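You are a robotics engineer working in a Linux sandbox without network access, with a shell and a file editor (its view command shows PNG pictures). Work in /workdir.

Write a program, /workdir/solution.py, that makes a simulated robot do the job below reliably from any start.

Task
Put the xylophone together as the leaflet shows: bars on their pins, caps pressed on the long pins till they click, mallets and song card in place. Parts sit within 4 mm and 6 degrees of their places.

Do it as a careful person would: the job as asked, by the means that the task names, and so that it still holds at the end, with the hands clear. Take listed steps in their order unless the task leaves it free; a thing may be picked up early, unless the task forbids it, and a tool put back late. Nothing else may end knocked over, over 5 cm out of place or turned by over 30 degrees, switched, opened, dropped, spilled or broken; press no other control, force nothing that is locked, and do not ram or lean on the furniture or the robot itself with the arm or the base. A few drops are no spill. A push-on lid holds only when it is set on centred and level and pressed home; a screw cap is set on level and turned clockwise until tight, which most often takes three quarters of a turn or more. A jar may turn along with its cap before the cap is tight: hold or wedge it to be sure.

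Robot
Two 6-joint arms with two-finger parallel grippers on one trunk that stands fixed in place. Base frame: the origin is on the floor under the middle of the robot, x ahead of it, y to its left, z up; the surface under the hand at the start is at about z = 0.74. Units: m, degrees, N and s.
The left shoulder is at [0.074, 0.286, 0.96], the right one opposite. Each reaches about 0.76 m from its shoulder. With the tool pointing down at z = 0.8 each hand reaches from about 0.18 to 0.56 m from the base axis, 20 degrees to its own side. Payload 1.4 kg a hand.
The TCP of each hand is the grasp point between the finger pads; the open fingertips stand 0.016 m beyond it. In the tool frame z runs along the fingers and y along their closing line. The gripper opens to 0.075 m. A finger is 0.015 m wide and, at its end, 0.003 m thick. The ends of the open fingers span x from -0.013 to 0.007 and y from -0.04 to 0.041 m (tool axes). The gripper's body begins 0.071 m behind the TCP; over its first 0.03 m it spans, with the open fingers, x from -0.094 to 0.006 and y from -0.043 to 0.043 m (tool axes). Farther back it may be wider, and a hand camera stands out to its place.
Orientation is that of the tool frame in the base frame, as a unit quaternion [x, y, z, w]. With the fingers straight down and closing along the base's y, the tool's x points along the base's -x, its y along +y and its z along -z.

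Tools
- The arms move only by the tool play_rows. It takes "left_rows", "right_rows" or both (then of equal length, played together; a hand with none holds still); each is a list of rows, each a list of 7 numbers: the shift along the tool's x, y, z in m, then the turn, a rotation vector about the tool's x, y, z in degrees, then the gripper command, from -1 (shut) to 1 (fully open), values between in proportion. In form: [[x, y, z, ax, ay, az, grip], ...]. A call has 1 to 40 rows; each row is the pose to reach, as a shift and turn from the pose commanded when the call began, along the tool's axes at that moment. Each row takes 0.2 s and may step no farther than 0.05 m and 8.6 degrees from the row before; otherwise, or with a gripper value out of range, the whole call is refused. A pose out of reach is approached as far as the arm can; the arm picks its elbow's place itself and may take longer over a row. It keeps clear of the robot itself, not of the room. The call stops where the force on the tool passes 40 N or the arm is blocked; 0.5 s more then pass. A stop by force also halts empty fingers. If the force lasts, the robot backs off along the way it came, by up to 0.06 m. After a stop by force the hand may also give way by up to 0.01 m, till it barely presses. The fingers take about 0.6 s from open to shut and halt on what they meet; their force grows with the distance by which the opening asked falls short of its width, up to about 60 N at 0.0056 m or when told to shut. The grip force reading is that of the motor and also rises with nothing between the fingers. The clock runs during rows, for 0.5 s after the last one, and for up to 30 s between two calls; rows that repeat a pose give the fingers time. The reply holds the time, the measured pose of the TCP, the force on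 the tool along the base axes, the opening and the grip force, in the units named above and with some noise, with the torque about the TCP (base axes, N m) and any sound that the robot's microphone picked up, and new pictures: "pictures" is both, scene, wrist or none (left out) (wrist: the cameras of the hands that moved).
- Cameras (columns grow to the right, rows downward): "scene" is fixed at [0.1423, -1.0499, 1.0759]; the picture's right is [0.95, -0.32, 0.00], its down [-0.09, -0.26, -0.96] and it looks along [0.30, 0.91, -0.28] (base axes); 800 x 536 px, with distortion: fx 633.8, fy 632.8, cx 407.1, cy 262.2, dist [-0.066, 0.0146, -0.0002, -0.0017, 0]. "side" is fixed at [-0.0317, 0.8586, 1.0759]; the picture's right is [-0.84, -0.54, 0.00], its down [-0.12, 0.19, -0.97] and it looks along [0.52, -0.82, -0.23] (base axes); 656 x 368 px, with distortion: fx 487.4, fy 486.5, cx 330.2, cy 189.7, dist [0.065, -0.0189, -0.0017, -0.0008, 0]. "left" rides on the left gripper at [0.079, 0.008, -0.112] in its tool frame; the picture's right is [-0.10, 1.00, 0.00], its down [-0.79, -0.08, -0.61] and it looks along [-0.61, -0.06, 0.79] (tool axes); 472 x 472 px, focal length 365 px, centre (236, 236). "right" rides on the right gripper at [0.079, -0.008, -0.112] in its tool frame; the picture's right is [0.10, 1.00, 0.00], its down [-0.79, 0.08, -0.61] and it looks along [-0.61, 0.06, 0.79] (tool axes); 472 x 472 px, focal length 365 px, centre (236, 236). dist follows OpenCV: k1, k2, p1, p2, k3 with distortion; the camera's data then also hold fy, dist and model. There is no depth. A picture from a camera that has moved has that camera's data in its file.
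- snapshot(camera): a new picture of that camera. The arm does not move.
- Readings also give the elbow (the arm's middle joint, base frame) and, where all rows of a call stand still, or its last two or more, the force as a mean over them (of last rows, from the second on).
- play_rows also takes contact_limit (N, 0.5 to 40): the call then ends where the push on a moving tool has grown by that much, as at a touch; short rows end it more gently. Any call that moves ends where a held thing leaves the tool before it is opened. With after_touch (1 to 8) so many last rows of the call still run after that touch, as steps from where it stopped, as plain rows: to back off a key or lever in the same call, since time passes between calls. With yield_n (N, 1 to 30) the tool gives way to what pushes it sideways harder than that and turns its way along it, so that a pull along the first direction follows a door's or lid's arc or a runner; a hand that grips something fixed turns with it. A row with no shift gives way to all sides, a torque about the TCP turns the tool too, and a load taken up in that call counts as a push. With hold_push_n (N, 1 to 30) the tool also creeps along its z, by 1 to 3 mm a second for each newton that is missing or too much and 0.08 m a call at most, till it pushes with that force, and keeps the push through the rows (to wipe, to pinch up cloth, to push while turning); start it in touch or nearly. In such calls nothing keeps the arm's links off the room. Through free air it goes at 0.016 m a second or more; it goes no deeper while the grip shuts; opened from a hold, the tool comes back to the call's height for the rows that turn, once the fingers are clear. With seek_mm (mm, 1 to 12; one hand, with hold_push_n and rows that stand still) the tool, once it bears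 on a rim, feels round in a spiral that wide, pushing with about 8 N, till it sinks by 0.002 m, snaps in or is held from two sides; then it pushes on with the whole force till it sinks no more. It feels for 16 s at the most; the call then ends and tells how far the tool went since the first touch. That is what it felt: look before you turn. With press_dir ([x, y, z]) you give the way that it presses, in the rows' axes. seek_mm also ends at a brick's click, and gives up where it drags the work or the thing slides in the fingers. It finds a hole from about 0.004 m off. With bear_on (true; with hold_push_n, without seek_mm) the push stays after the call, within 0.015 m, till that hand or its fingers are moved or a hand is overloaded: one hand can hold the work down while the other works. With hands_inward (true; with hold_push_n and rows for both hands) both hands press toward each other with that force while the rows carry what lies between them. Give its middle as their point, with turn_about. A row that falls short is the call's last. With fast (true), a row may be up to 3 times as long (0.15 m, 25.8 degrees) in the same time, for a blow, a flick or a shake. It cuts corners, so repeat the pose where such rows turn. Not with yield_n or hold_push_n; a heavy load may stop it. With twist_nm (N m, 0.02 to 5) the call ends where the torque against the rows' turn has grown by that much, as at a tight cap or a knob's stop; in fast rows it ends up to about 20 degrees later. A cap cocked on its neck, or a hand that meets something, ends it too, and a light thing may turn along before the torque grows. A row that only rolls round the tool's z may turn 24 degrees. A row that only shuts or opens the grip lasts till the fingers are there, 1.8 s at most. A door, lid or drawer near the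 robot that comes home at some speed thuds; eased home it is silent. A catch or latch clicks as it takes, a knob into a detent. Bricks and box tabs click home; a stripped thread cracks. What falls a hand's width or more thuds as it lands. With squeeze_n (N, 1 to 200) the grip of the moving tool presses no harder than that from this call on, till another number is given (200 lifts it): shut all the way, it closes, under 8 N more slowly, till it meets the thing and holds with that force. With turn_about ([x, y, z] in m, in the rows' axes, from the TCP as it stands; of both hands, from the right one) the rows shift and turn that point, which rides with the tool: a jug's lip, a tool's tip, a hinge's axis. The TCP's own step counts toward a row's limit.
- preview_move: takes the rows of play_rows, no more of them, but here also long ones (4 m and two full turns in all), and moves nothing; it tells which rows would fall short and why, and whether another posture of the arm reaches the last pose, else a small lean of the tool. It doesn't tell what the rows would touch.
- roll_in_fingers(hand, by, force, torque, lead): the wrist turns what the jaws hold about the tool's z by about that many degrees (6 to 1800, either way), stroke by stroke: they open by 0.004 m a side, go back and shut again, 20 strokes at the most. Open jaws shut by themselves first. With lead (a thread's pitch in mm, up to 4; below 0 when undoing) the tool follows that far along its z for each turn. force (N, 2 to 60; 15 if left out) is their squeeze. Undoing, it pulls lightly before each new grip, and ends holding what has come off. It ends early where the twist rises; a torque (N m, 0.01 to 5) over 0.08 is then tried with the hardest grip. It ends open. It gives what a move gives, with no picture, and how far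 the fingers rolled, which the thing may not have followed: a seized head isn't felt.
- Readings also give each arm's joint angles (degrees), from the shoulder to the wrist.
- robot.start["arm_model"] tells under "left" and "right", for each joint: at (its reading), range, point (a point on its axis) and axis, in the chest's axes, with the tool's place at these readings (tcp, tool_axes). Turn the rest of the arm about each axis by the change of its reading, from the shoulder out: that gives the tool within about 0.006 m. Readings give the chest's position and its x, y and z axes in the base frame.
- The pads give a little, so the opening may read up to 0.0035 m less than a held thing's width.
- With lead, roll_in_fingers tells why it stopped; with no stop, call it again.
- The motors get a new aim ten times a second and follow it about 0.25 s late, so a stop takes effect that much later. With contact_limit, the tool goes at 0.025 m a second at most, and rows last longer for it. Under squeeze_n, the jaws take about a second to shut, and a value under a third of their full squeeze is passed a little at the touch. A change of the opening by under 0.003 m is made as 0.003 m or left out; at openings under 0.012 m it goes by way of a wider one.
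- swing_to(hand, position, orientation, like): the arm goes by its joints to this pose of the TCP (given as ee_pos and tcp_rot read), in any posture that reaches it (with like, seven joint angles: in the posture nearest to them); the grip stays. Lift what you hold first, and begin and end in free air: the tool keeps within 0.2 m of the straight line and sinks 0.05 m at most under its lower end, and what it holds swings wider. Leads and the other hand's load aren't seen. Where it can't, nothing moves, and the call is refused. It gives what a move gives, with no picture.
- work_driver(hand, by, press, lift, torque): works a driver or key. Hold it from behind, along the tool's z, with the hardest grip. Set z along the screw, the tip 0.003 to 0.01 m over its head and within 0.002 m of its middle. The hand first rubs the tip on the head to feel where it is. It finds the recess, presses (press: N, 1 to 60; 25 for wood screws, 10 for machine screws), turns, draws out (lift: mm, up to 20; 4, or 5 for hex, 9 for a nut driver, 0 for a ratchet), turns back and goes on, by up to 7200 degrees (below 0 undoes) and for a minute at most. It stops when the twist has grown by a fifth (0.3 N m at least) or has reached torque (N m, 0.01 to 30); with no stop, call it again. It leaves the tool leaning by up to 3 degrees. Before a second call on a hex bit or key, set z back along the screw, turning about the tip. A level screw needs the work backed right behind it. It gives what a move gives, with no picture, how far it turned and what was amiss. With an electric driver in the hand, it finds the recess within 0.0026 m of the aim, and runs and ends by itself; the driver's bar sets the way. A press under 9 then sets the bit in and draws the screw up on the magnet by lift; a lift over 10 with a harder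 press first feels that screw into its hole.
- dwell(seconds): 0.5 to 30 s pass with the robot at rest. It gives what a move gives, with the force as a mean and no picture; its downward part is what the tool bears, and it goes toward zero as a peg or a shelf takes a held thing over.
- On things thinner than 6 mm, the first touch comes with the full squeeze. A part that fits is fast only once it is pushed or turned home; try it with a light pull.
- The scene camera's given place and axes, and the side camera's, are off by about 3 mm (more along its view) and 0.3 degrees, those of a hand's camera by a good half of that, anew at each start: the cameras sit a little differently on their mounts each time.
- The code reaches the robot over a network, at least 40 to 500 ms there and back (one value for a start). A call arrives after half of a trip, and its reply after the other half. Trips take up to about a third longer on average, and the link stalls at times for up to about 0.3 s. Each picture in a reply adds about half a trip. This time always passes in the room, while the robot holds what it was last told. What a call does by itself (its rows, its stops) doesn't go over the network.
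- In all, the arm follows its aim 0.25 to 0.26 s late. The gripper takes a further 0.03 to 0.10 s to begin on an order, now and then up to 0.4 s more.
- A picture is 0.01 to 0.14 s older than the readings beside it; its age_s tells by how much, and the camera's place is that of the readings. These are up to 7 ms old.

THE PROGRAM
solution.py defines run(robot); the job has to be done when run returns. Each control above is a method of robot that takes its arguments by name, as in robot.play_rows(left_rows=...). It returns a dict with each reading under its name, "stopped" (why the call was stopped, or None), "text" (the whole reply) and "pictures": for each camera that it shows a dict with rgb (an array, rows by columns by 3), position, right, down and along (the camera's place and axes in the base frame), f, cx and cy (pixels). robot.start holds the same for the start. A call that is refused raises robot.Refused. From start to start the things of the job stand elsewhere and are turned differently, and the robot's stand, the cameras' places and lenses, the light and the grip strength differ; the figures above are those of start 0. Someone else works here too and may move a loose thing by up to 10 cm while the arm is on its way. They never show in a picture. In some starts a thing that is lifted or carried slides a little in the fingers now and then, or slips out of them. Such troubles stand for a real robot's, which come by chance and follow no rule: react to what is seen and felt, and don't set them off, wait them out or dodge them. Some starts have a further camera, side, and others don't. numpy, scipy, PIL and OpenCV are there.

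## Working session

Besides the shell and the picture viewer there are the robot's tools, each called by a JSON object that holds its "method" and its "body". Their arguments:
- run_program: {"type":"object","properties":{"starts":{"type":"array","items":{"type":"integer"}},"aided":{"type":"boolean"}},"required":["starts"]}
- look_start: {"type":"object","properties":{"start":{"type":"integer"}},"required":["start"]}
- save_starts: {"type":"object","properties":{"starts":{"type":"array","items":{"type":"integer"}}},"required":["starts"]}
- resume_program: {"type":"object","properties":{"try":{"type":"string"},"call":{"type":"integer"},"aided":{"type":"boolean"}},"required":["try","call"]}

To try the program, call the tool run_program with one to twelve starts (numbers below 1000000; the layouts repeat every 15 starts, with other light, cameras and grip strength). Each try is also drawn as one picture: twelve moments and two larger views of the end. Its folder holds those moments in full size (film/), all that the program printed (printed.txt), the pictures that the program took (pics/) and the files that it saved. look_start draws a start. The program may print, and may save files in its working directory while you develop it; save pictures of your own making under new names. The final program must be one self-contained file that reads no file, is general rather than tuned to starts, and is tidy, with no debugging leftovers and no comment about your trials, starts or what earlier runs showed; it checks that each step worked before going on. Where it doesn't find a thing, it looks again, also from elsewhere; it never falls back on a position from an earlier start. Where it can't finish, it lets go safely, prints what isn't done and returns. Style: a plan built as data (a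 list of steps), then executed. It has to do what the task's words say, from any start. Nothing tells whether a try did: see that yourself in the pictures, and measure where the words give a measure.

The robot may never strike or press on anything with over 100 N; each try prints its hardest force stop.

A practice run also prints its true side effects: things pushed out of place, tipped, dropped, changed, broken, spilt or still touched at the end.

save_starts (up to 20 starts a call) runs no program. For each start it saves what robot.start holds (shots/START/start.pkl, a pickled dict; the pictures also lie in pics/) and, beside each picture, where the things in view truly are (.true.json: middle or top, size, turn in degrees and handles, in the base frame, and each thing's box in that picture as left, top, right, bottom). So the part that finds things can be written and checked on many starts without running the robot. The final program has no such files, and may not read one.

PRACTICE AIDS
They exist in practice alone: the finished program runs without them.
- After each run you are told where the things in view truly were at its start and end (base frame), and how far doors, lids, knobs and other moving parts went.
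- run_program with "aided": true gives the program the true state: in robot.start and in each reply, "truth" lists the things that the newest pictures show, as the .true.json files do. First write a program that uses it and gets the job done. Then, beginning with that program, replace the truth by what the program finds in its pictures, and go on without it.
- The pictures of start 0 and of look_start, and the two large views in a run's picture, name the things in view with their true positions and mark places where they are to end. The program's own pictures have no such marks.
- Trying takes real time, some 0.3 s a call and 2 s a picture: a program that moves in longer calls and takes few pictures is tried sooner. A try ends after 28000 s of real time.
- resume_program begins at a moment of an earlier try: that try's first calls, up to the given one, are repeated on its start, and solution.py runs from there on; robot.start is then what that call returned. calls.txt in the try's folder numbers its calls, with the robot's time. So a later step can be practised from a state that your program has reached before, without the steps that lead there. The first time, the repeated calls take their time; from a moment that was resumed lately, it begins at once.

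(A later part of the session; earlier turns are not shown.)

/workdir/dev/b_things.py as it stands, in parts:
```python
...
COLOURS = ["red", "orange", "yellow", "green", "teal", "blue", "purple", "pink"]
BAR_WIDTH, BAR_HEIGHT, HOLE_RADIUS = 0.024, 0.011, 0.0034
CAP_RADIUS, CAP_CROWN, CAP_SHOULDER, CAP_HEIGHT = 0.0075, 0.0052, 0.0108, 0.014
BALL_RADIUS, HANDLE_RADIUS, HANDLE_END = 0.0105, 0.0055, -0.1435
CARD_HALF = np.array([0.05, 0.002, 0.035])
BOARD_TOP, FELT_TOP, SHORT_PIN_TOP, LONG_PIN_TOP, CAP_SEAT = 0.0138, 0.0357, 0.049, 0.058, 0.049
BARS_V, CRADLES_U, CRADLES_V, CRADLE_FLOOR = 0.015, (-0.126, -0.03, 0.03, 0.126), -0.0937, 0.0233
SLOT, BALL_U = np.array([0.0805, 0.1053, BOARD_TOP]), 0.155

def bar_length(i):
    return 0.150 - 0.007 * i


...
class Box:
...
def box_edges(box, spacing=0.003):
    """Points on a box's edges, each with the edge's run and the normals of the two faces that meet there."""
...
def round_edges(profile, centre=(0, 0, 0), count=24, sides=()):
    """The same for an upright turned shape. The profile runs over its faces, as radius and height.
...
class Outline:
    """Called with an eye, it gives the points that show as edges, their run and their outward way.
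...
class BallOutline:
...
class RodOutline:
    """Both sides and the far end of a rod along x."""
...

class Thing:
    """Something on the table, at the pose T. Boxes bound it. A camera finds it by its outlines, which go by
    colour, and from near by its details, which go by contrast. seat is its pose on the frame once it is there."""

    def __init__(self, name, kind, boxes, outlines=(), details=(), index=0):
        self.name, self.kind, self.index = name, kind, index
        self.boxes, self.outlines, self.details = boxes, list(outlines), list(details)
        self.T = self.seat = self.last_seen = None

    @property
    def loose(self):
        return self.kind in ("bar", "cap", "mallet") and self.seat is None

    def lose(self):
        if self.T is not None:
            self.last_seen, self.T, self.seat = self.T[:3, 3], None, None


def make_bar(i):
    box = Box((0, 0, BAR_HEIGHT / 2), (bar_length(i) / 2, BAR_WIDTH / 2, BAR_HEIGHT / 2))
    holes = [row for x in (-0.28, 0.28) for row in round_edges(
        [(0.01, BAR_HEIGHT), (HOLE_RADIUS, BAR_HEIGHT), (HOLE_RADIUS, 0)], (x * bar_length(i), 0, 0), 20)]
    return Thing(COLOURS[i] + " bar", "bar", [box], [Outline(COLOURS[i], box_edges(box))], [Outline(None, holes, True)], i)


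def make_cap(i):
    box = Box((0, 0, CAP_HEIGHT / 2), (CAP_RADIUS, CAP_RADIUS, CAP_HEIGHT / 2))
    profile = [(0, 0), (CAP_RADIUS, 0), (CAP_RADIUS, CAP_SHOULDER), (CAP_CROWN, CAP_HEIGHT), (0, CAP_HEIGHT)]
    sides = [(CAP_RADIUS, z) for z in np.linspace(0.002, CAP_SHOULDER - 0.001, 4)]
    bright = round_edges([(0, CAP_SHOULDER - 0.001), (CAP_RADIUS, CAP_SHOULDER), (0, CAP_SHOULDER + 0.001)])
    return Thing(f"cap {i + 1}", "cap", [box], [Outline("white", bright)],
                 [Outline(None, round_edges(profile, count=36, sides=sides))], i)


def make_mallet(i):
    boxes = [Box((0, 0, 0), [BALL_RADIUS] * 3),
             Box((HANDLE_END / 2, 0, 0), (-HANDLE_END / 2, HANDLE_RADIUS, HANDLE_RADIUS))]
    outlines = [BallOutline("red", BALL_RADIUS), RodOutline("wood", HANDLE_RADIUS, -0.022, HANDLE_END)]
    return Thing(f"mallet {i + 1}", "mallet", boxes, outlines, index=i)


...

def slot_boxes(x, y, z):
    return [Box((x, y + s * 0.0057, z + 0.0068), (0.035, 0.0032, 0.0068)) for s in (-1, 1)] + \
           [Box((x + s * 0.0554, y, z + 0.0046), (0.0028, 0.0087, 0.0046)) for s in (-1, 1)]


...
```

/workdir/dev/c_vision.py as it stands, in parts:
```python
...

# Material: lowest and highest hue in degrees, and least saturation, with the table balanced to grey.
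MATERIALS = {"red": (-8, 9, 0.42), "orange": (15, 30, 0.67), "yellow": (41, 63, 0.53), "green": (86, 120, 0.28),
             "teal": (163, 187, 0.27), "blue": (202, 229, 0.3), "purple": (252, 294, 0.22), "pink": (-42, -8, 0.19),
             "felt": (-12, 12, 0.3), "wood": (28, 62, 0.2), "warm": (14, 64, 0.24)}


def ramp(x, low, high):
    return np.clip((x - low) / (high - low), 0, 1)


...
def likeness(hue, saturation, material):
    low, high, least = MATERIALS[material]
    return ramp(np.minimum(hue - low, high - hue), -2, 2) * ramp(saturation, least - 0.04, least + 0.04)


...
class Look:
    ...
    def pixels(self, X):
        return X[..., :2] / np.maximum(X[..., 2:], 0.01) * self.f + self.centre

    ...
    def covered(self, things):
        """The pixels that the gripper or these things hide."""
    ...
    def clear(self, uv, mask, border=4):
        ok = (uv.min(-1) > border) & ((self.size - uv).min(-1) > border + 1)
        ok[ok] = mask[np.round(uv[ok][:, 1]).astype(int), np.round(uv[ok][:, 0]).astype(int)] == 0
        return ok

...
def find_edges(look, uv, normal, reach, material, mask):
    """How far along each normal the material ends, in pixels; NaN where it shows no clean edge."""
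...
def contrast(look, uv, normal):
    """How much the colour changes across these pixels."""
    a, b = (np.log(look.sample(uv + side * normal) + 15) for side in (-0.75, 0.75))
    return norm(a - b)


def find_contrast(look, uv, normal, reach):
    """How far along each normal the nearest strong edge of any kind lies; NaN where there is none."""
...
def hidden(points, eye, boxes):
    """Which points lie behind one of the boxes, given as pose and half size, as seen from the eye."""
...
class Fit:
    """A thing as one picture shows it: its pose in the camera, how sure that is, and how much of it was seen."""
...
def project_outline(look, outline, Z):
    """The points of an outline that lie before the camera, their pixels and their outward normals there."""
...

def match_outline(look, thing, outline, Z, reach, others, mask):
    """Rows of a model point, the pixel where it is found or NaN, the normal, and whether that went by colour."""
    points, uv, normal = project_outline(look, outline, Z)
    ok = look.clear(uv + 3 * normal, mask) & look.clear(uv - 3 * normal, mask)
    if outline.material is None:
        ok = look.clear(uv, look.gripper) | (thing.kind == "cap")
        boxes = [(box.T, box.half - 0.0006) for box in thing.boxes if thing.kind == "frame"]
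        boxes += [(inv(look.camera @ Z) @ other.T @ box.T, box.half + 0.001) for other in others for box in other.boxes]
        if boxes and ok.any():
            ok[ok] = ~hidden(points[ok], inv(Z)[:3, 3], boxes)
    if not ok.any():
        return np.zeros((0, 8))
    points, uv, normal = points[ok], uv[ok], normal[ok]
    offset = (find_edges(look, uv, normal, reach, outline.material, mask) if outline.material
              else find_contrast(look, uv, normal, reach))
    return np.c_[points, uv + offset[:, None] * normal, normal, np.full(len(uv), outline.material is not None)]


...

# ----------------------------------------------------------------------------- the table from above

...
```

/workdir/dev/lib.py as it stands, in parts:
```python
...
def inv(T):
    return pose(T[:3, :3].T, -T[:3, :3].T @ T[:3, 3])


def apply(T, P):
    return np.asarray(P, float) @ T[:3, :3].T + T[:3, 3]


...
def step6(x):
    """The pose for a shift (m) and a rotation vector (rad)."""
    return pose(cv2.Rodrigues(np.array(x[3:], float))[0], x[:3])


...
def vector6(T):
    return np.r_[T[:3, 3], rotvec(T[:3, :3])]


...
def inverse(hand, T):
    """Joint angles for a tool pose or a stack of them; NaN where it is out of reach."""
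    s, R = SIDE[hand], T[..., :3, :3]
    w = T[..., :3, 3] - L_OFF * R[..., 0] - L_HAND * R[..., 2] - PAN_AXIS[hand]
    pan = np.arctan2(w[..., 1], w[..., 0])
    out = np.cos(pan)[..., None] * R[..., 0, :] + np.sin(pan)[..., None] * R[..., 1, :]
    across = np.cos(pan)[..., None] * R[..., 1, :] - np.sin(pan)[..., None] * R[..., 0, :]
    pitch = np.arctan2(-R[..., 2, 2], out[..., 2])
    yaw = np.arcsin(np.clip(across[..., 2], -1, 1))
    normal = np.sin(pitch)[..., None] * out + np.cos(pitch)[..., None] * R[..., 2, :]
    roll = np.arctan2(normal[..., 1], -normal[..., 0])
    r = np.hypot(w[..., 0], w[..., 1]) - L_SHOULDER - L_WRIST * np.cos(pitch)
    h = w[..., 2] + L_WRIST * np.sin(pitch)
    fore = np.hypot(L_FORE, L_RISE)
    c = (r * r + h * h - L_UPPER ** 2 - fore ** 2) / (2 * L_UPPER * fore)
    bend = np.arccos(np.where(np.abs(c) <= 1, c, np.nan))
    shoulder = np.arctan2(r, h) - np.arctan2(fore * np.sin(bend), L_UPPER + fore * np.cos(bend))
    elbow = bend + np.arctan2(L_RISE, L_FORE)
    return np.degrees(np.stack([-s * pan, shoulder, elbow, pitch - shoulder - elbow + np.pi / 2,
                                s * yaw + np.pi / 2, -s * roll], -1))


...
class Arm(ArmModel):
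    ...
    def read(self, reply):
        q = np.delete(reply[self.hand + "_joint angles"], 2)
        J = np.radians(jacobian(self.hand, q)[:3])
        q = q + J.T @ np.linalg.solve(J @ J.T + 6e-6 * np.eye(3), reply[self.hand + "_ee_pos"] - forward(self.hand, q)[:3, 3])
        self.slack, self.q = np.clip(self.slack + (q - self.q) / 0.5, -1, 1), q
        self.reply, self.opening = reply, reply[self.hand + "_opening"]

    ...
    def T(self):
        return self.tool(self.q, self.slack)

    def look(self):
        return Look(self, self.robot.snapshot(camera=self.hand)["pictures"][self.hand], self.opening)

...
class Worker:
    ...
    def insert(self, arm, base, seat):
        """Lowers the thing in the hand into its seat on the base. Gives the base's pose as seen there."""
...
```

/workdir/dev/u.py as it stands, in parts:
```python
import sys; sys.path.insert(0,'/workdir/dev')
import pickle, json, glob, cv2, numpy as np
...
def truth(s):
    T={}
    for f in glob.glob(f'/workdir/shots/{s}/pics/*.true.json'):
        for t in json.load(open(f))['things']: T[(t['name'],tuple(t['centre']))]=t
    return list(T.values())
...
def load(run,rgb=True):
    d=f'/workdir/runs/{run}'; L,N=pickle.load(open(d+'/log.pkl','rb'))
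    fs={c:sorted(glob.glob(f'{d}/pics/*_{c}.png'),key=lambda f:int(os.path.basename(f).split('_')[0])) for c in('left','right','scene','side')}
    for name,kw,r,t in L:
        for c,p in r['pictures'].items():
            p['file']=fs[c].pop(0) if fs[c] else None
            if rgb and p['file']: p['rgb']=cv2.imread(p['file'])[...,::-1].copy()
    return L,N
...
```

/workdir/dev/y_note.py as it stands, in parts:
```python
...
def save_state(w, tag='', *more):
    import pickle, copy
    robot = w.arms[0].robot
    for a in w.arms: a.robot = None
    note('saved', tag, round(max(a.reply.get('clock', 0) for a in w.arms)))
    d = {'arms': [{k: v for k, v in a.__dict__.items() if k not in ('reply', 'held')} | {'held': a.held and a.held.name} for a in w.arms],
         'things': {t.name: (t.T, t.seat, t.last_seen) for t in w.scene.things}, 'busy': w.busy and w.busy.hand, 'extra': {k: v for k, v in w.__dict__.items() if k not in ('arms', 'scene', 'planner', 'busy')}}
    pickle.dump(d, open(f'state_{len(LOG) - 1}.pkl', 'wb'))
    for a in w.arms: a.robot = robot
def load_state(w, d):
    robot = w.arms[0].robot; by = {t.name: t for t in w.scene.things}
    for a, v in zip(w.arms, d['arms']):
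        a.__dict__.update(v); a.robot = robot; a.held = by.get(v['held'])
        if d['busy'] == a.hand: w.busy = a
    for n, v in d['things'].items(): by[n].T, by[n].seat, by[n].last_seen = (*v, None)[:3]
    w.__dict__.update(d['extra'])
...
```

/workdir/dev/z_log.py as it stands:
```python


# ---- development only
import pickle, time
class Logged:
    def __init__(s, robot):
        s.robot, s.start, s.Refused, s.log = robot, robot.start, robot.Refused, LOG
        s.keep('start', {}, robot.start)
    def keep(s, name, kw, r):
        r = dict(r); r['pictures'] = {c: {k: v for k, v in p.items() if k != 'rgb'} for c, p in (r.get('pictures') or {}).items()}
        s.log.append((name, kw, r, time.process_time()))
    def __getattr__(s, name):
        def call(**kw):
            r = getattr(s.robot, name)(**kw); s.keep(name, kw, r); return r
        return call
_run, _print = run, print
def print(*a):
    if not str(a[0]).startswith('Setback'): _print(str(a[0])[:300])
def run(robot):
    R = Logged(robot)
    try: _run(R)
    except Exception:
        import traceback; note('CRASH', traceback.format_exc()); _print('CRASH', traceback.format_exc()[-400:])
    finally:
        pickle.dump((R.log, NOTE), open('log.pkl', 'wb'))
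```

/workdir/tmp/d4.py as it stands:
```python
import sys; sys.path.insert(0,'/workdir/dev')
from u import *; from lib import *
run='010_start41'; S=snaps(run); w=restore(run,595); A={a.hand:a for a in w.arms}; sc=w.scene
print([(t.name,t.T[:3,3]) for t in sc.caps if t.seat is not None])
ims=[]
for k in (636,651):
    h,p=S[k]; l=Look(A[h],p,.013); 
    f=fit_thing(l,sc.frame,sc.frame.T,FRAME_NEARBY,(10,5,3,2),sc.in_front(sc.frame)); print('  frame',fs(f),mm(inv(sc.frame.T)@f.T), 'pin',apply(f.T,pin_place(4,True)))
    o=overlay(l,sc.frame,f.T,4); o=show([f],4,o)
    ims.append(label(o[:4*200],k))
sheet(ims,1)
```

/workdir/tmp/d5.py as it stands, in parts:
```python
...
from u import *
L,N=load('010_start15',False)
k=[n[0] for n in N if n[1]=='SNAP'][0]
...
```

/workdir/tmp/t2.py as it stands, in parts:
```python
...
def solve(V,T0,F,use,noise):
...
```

View /workdir/tmp/a.png

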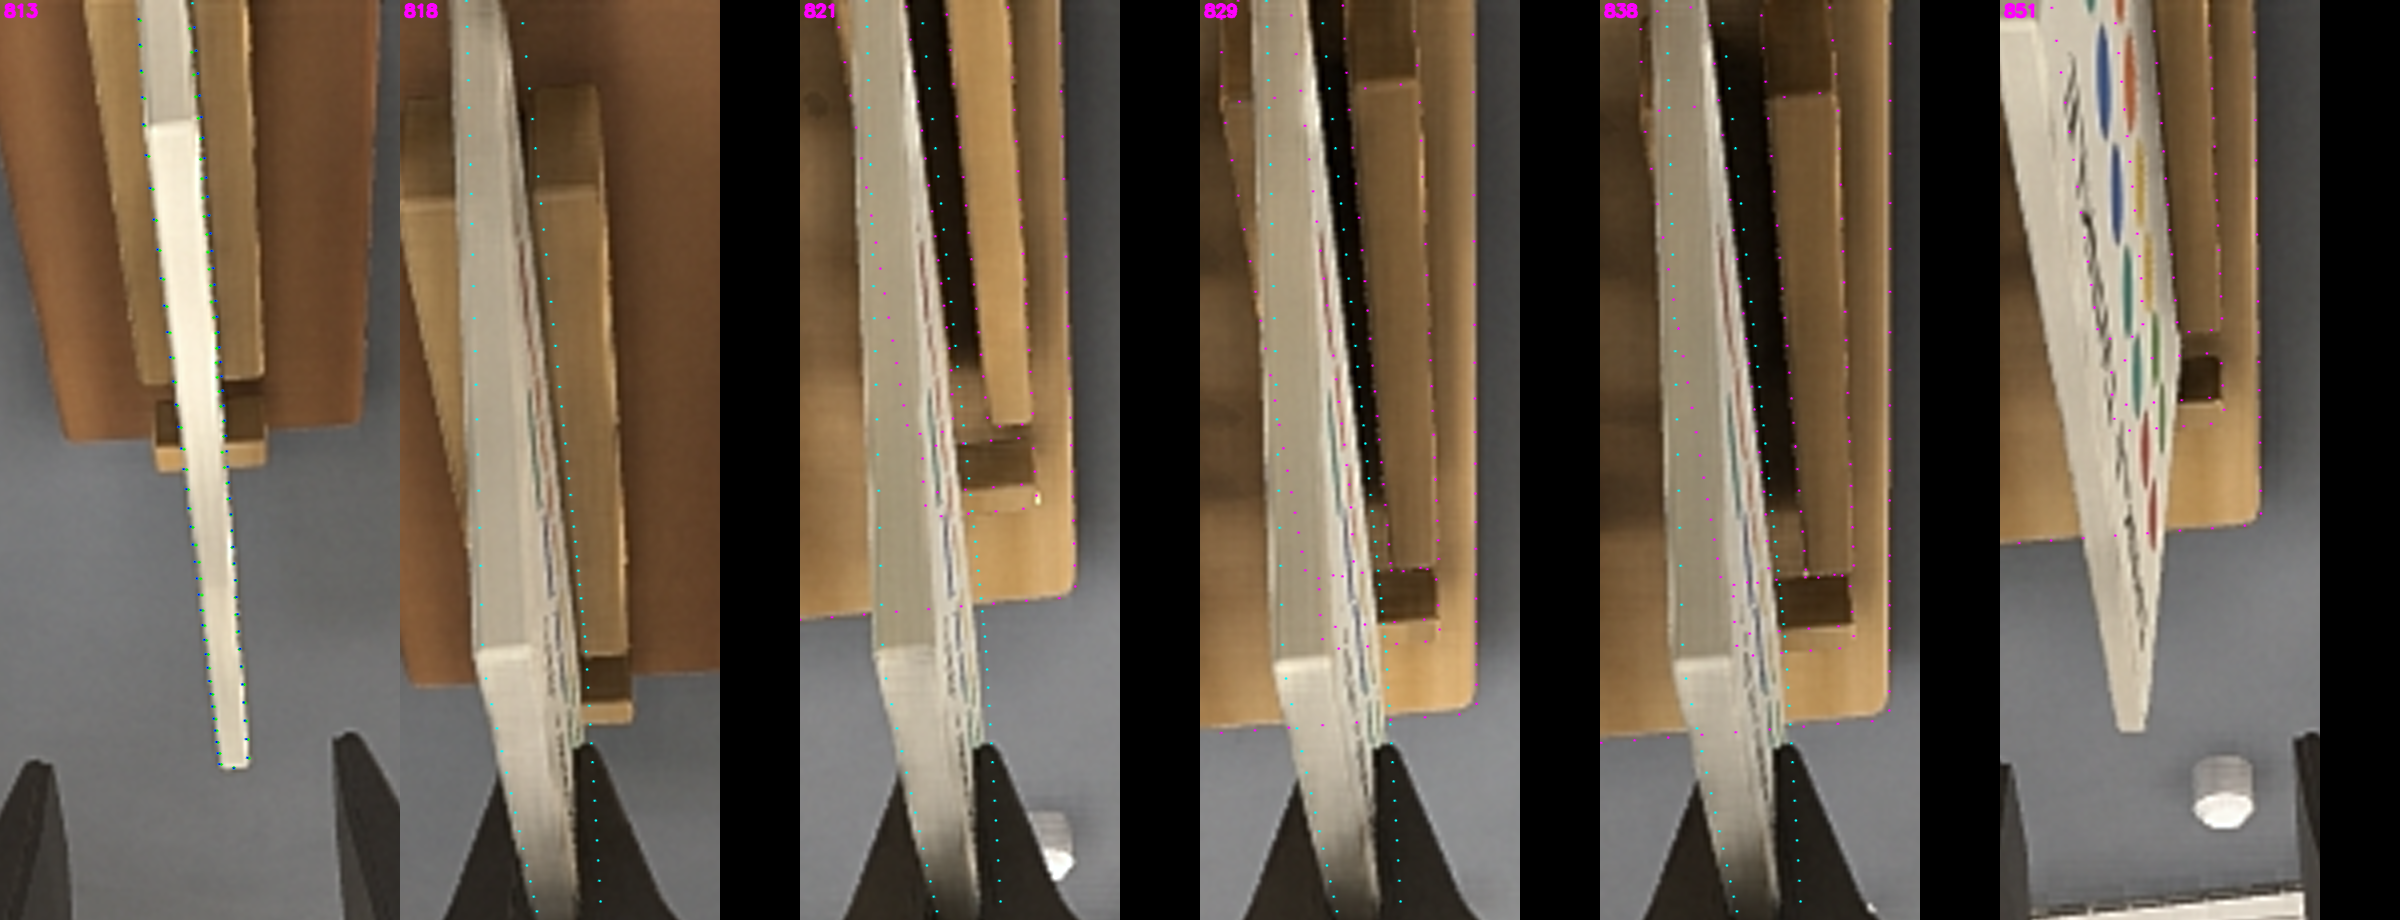

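```bash
cd /workdir; cp -r dev /workdir/tmp/dev_v1; python - <<'E'
import re
def sub(path,a,b,n=1):
    s=open(path).read(); assert s.count(a)>=1,(path,a); assert n==0 or s.count(a)==n,(path,a,s.count(a)); open(path,'w').write(s.replace(a,b))
B='dev/b_things.py'
sub(B,'BOARD_TOP]), 0.155','BOARD_TOP]), 0.1525')
sub(B,'-0.0937, 0.0233','-0.0937, 0.0243')
s=open(B).read(); i=s.index('class Thing:'); j=s.index('def slot_boxes')
s=s[:i]+'''class Thing:
    """Something on the table, at the pose T, which boxes bound. seat is its pose on the frame once it is there.

    A camera finds it by its outlines, which go by colour, and from near by its details, which go by contrast.
    Where colour fails, its edges go by contrast alone. While it is lost, T is where it last was.
    """

    def __init__(self, name, kind, boxes, outlines=(), details=(), edges=(), index=0):
        self.name, self.kind, self.index, self.boxes = name, kind, index, boxes
        self.outlines, self.details, self.edges = list(outlines), list(details), list(edges)
        self.T, self.seat, self.lost = None, None, True

    @property
    def loose(self):
        return self.kind in ("bar", "cap", "mallet") and self.seat is None

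    def lose(self):
        self.lost, self.seat = True, None


def make_bar(i):
    box = Box((0, 0, BAR_HEIGHT / 2), (bar_length(i) / 2, BAR_WIDTH / 2, BAR_HEIGHT / 2))
    holes = [row for x in (-0.28, 0.28) for row in round_edges(
        [(0.01, BAR_HEIGHT), (HOLE_RADIUS, BAR_HEIGHT), (HOLE_RADIUS, 0)], (x * bar_length(i), 0, 0), 20)]
    return Thing(COLOURS[i] + " bar", "bar", [box], [Outline(COLOURS[i], box_edges(box))],
                 [Outline(None, holes, True)], [Outline(None, box_edges(box))], i)


def make_cap(i):
    box = Box((0, 0, CAP_HEIGHT / 2), (CAP_RADIUS, CAP_RADIUS, CAP_HEIGHT / 2))
    profile = [(0, 0), (CAP_RADIUS, 0), (CAP_RADIUS, CAP_SHOULDER), (CAP_CROWN, CAP_HEIGHT), (0, CAP_HEIGHT)]
    sides = [(CAP_RADIUS, z) for z in np.linspace(0.002, CAP_SHOULDER - 0.001, 4)]
    bright = round_edges([(0, CAP_SHOULDER - 0.001), (CAP_RADIUS, CAP_SHOULDER), (0, CAP_SHOULDER + 0.001)])
    return Thing(f"cap {i + 1}", "cap", [box], [Outline("white", bright)], (),
                 [Outline(None, round_edges(profile, count=36, sides=sides)), Outline(None, round_edges(profile[1:], count=24), True)], i)


def make_mallet(i):
    boxes = [Box((0, 0, 0), [BALL_RADIUS] * 3),
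             Box((HANDLE_END / 2, 0, 0), (-HANDLE_END / 2, HANDLE_RADIUS, HANDLE_RADIUS))]
    outlines, edges = ([BallOutline(ball, BALL_RADIUS), RodOutline(handle, HANDLE_RADIUS, -0.022, HANDLE_END)]
                       for ball, handle in (("red", "wood"), (None, None)))
    return Thing(f"mallet {i + 1}", "mallet", boxes, outlines, (), edges, i)


def make_card():
    box = Box((0, 0, CARD_HALF[2]), CARD_HALF)
    ends = [row for row in box_edges(box, 0.0008) if abs(row[1][1]) > 0.5]
    return Thing("song card", "card", [box], [Outline("white", box_edges(box))], [Outline(None, ends, True)],
                 [Outline(None, box_edges(box))])


'''+s[j:]
open(B,'w').write(s)
C='dev/c_vision.py'
sub(C,'''# Material: lowest and highest hue in degrees, and least saturation, with the table balanced to grey.
MATERIALS = {"red": (-8, 9, 0.42), "orange": (15, 30, 0.67), "yellow": (41, 63, 0.53), "green": (86, 120, 0.28),
             "teal": (163, 187, 0.27), "blue": (202, 229, 0.3), "purple": (252, 294, 0.22), "pink": (-42, -8, 0.19),
             "felt": (-12, 12, 0.3), "wood": (28, 62, 0.2), "warm": (14, 64, 0.24)}
''','''# Material: lowest and highest hue in degrees, and least saturation, with the table balanced to grey.
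MATERIALS = {"red": (-8, 9, 0.42), "orange": (15, 30, 0.67), "yellow": (41, 63, 0.53), "green": (86, 120, 0.28),
             "teal": (163, 187, 0.27), "blue": (202, 229, 0.3), "purple": (252, 294, 0.22), "pink": (-42, -8, 0.19),
             "felt": (-12, 12, 0.3), "wood": (28, 62, 0.2), "warm": (14, 64, 0.24)}
IN_GLARE = {"red": (-7, 7, 0.24), "orange": (10, 21, 0.28), "green": (82, 115, 0.2), "teal": (145, 185, 0.17)}
SCATTER = np.random.default_rng(0).standard_normal((1500, 6)) * (np.arange(1500) > 0)[:, None]
''')
sub(C,'''    low, high, least = MATERIALS[material]
    return ramp(np.minimum(hue - low, high - hue), -2, 2) * ramp(saturation, least - 0.04, least + 0.04)
''','''    return np.max([ramp(np.minimum(hue - low, high - hue), -2, 2) * ramp(saturation, least - 0.04, least + 0.04)
                   for low, high, least in (table[material] for table in (MATERIALS, IN_GLARE) if material in table)], 0)
''')
s=open(C).read(); i=s.index('def match_outline'); j=s.index('# ----------------------------------------------------------------------------- the table from above')
s=s[:i]+'''def visible(look, thing, outline, Z, others, mask):
    """The same, without the points that are hidden."""
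    points, uv, normal = project_outline(look, outline, Z)
    ok = look.clear(uv + 3 * normal, mask) & look.clear(uv - 3 * normal, mask)
    if outline.material is None:
        ok = look.clear(uv, look.gripper * (thing.kind != "cap"))
        boxes = [(box.T, box.half - 0.0006) for box in thing.boxes if thing.kind == "frame"]
        boxes += [(inv(look.camera @ Z) @ other.T @ box.T, box.half + 0.001) for other in others for box in other.boxes]
        if boxes and ok.any():
            ok[ok] = ~hidden(points[ok], inv(Z)[:3, 3], boxes)
    return points[ok], uv[ok], normal[ok]


def match_outline(look, thing, outline, Z, reach, others, mask):
    """Rows of a model point, the pixel where it is found or NaN, the normal, and whether that went by colour."""
    points, uv, normal = visible(look, thing, outline, Z, others, mask)
    if not len(points):
        return np.zeros((0, 8))
    offset = (find_edges(look, uv, normal, reach, outline.material, mask) if outline.material
              else find_contrast(look, uv, normal, reach))
    return np.c_[points, uv + offset[:, None] * normal, normal, np.full(len(uv), outline.material is not None)]


def best_pose(look, points, normal, Z, covariance):
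    """The pose, near Z as the covariance has it, at which these points meet most edges."""
    best = np.zeros(6)
    for scale in (1.3, 0.3) if len(points) else ():
        tried = best + scale * SCATTER
        moves = tried @ np.linalg.cholesky(covariance).T
        uv = look.pixels(apply(Z, points + moves[:, None, :3] + np.cross(moves[:, None, 3:], points)))
        k = np.argmax(5 * np.minimum(contrast(look, uv, normal[None]), 0.2).sum(1) - 0.5 * (tried ** 2).sum(1))
        best = tried[k]
    return Z @ step6(np.linalg.cholesky(covariance) @ best)


def fit_thing(look, thing, T, spread, reaches=(10, 5, 3), others=(), by_colour=True):
    """Moves the pose T until the thing's edges lie on the picture's. The others may hide parts of it.

    spread is the covariance of T, or its six standard deviations, in the thing's own axes.
    """
    prior = np.linalg.inv(spread if np.ndim(spread) == 2 else np.diag(np.square(spread)))
    mask = look.covered(others)
    Z = start = inv(look.camera) @ T
    swell, information, searched = 0.0, np.zeros((6, 6)), False
    fine = thing.details + thing.edges * (not by_colour)
    for reach in reaches:
        if reach <= 4 and fine and not searched:
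            points, _, normal = map(np.concatenate, zip(*[visible(look, thing, o, Z, others, mask) for o in fine]))
            Z, searched = best_pose(look, points, normal, Z, np.linalg.inv(prior + 0.1 * information)), True
        outlines = thing.outlines * by_colour + fine * (reach <= 4)
        expected = np.concatenate([match_outline(look, thing, o, Z, reach, others, mask) for o in outlines])
        matches = expected[np.isfinite(expected[:, 3])]
        if len(matches) < 8:
            return None
        points, target, normal, coloured = matches[:, :3], matches[:, 3:5], matches[:, 5:7], matches[:, 7]
        for scale in np.geomspace(max(reach / 2, 1.0), max(reach / 8, 0.7), 5):
            X = apply(Z, points)
            miss = ((look.pixels(X) - target) * normal).sum(1) + swell * coloured
            slope = np.c_[normal, -(normal * X[:, :2]).sum(1) / X[:, 2]] * look.f / X[:, 2:] @ Z[:3, :3]
            J = np.c_[slope, np.cross(points, slope), coloured]
            weight = 1 / (1 + (miss / scale) ** 2) ** 2
            H = J.T @ (J * weight[:, None]) + np.diag([0] * 6 + [8.0])
            gradient = J.T @ (weight * miss) + np.r_[prior @ vector6(inv(start) @ Z), 8.0 * swell]
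            move = -np.linalg.solve(H + np.pad(prior, (0, 1)), gradient)
            Z, swell = Z @ step6(move[:6]), swell + move[6]
        information = H[:6, :6] - np.outer(H[:6, 6], H[6, :6]) / H[6, 6]
    fit = Fit(look, thing, Z, information, int((np.abs(miss[coloured == by_colour]) < 1.3).sum()),
              (expected[:, 7] == by_colour).sum())
    fit.debug = (points, target, normal, coloured, miss, swell)  # dev
    fit.by_colour, fit.fine = by_colour, (int((np.abs(miss[coloured == 0]) < 1.3).sum()), int((expected[:, 7] == 0).sum()))  # dev
    return fit


def recognise(look, thing, T, spread, others=()):
    """The fit of a thing close to the camera, by colour or, where that is spoilt, by contrast; None if it isn't near T."""
    fits = [fit_thing(look, thing, T, spread, (14, 7, 4, 3), others)] if thing.kind != "cap" else []
    if not any(fit and fit.share > 0.75 for fit in fits):
        fits.append(fit_thing(look, thing, T, spread, (3, 2), others, False))
    return max((fit for fit in fits if fit and fit.share > 0.5), key=lambda fit: fit.share, default=None)


'''+s[j:]
open(C,'w').write(s)
Y='dev/y_note.py'
sub(Y,"(t.T, t.seat, t.last_seen)","(t.T, t.seat, t.lost)")
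sub(Y,"by[n].T, by[n].seat, by[n].last_seen = (*v, None)[:3]","by[n].T, by[n].seat, by[n].lost = v[0], v[1], v[2] if isinstance(v[2], bool) else v[0] is None")
E
cd dev; ./build.sh z_log.py; cd ..; python - <<'E'
import sys; sys.path.insert(0,'/workdir/dev')
from u import *; from lib import *
print([t['size'] for t in truth(0) if 'card' in t['name']][:1])
L,N=load('010_start15',False); print([ (i,r['text'][r['text'].index('out of reach'):][:150]) for i,(n,k,r,t) in enumerate(L) if 'out of reach' in r.get('text','')])
E
sed -i 's/^for k in (636,651):/for k in (636,638,648,651,659):/; s/ims.append(label(o\[:4\*200\],k))/ims.append(label(o[4*70:4*190,:4*450],k))/; s/fs(f),mm/fs(f),f.fine,mm/' tmp/d4.py; python tmp/d4.py
```

```text
[[0.1, 0.004, 0.07]]
[]
[('cap 1', array([0.3357, 0.0984, 0.789 ])), ('cap 2', array([0.2156, 0.1029, 0.789 ])), ('cap 3', array([0.2556, 0.1014, 0.789 ])), ('cap 5', array([0.2956, 0.0999, 0.789 ]))]
  frame 46/0.71 (135, 162) [-2.6 -1.6 -0.  -0.1  0.   0.5] pin [0.3727 0.0956 0.7979]
  frame 33/0.80 (94, 135) [-0.3 -3.1 -0.2 -0.  -0.   0.2] pin [0.3752 0.0939 0.7977]
  frame 20/0.62 (80, 107) [-3.1 -1.9 -2.  -0.2  0.   0.3] pin [0.3724 0.0953 0.7958]
  frame 31/0.74 (112, 140) [-2.6 -1.3 -1.2 -0.1 -0.   0.3] pin [0.3728 0.0958 0.7967]
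  frame 31/0.79 (100, 136) [-0.6 -2.9 -0.4 -0.1 -0.   0.1] pin [0.375  0.094  0.7975]
```

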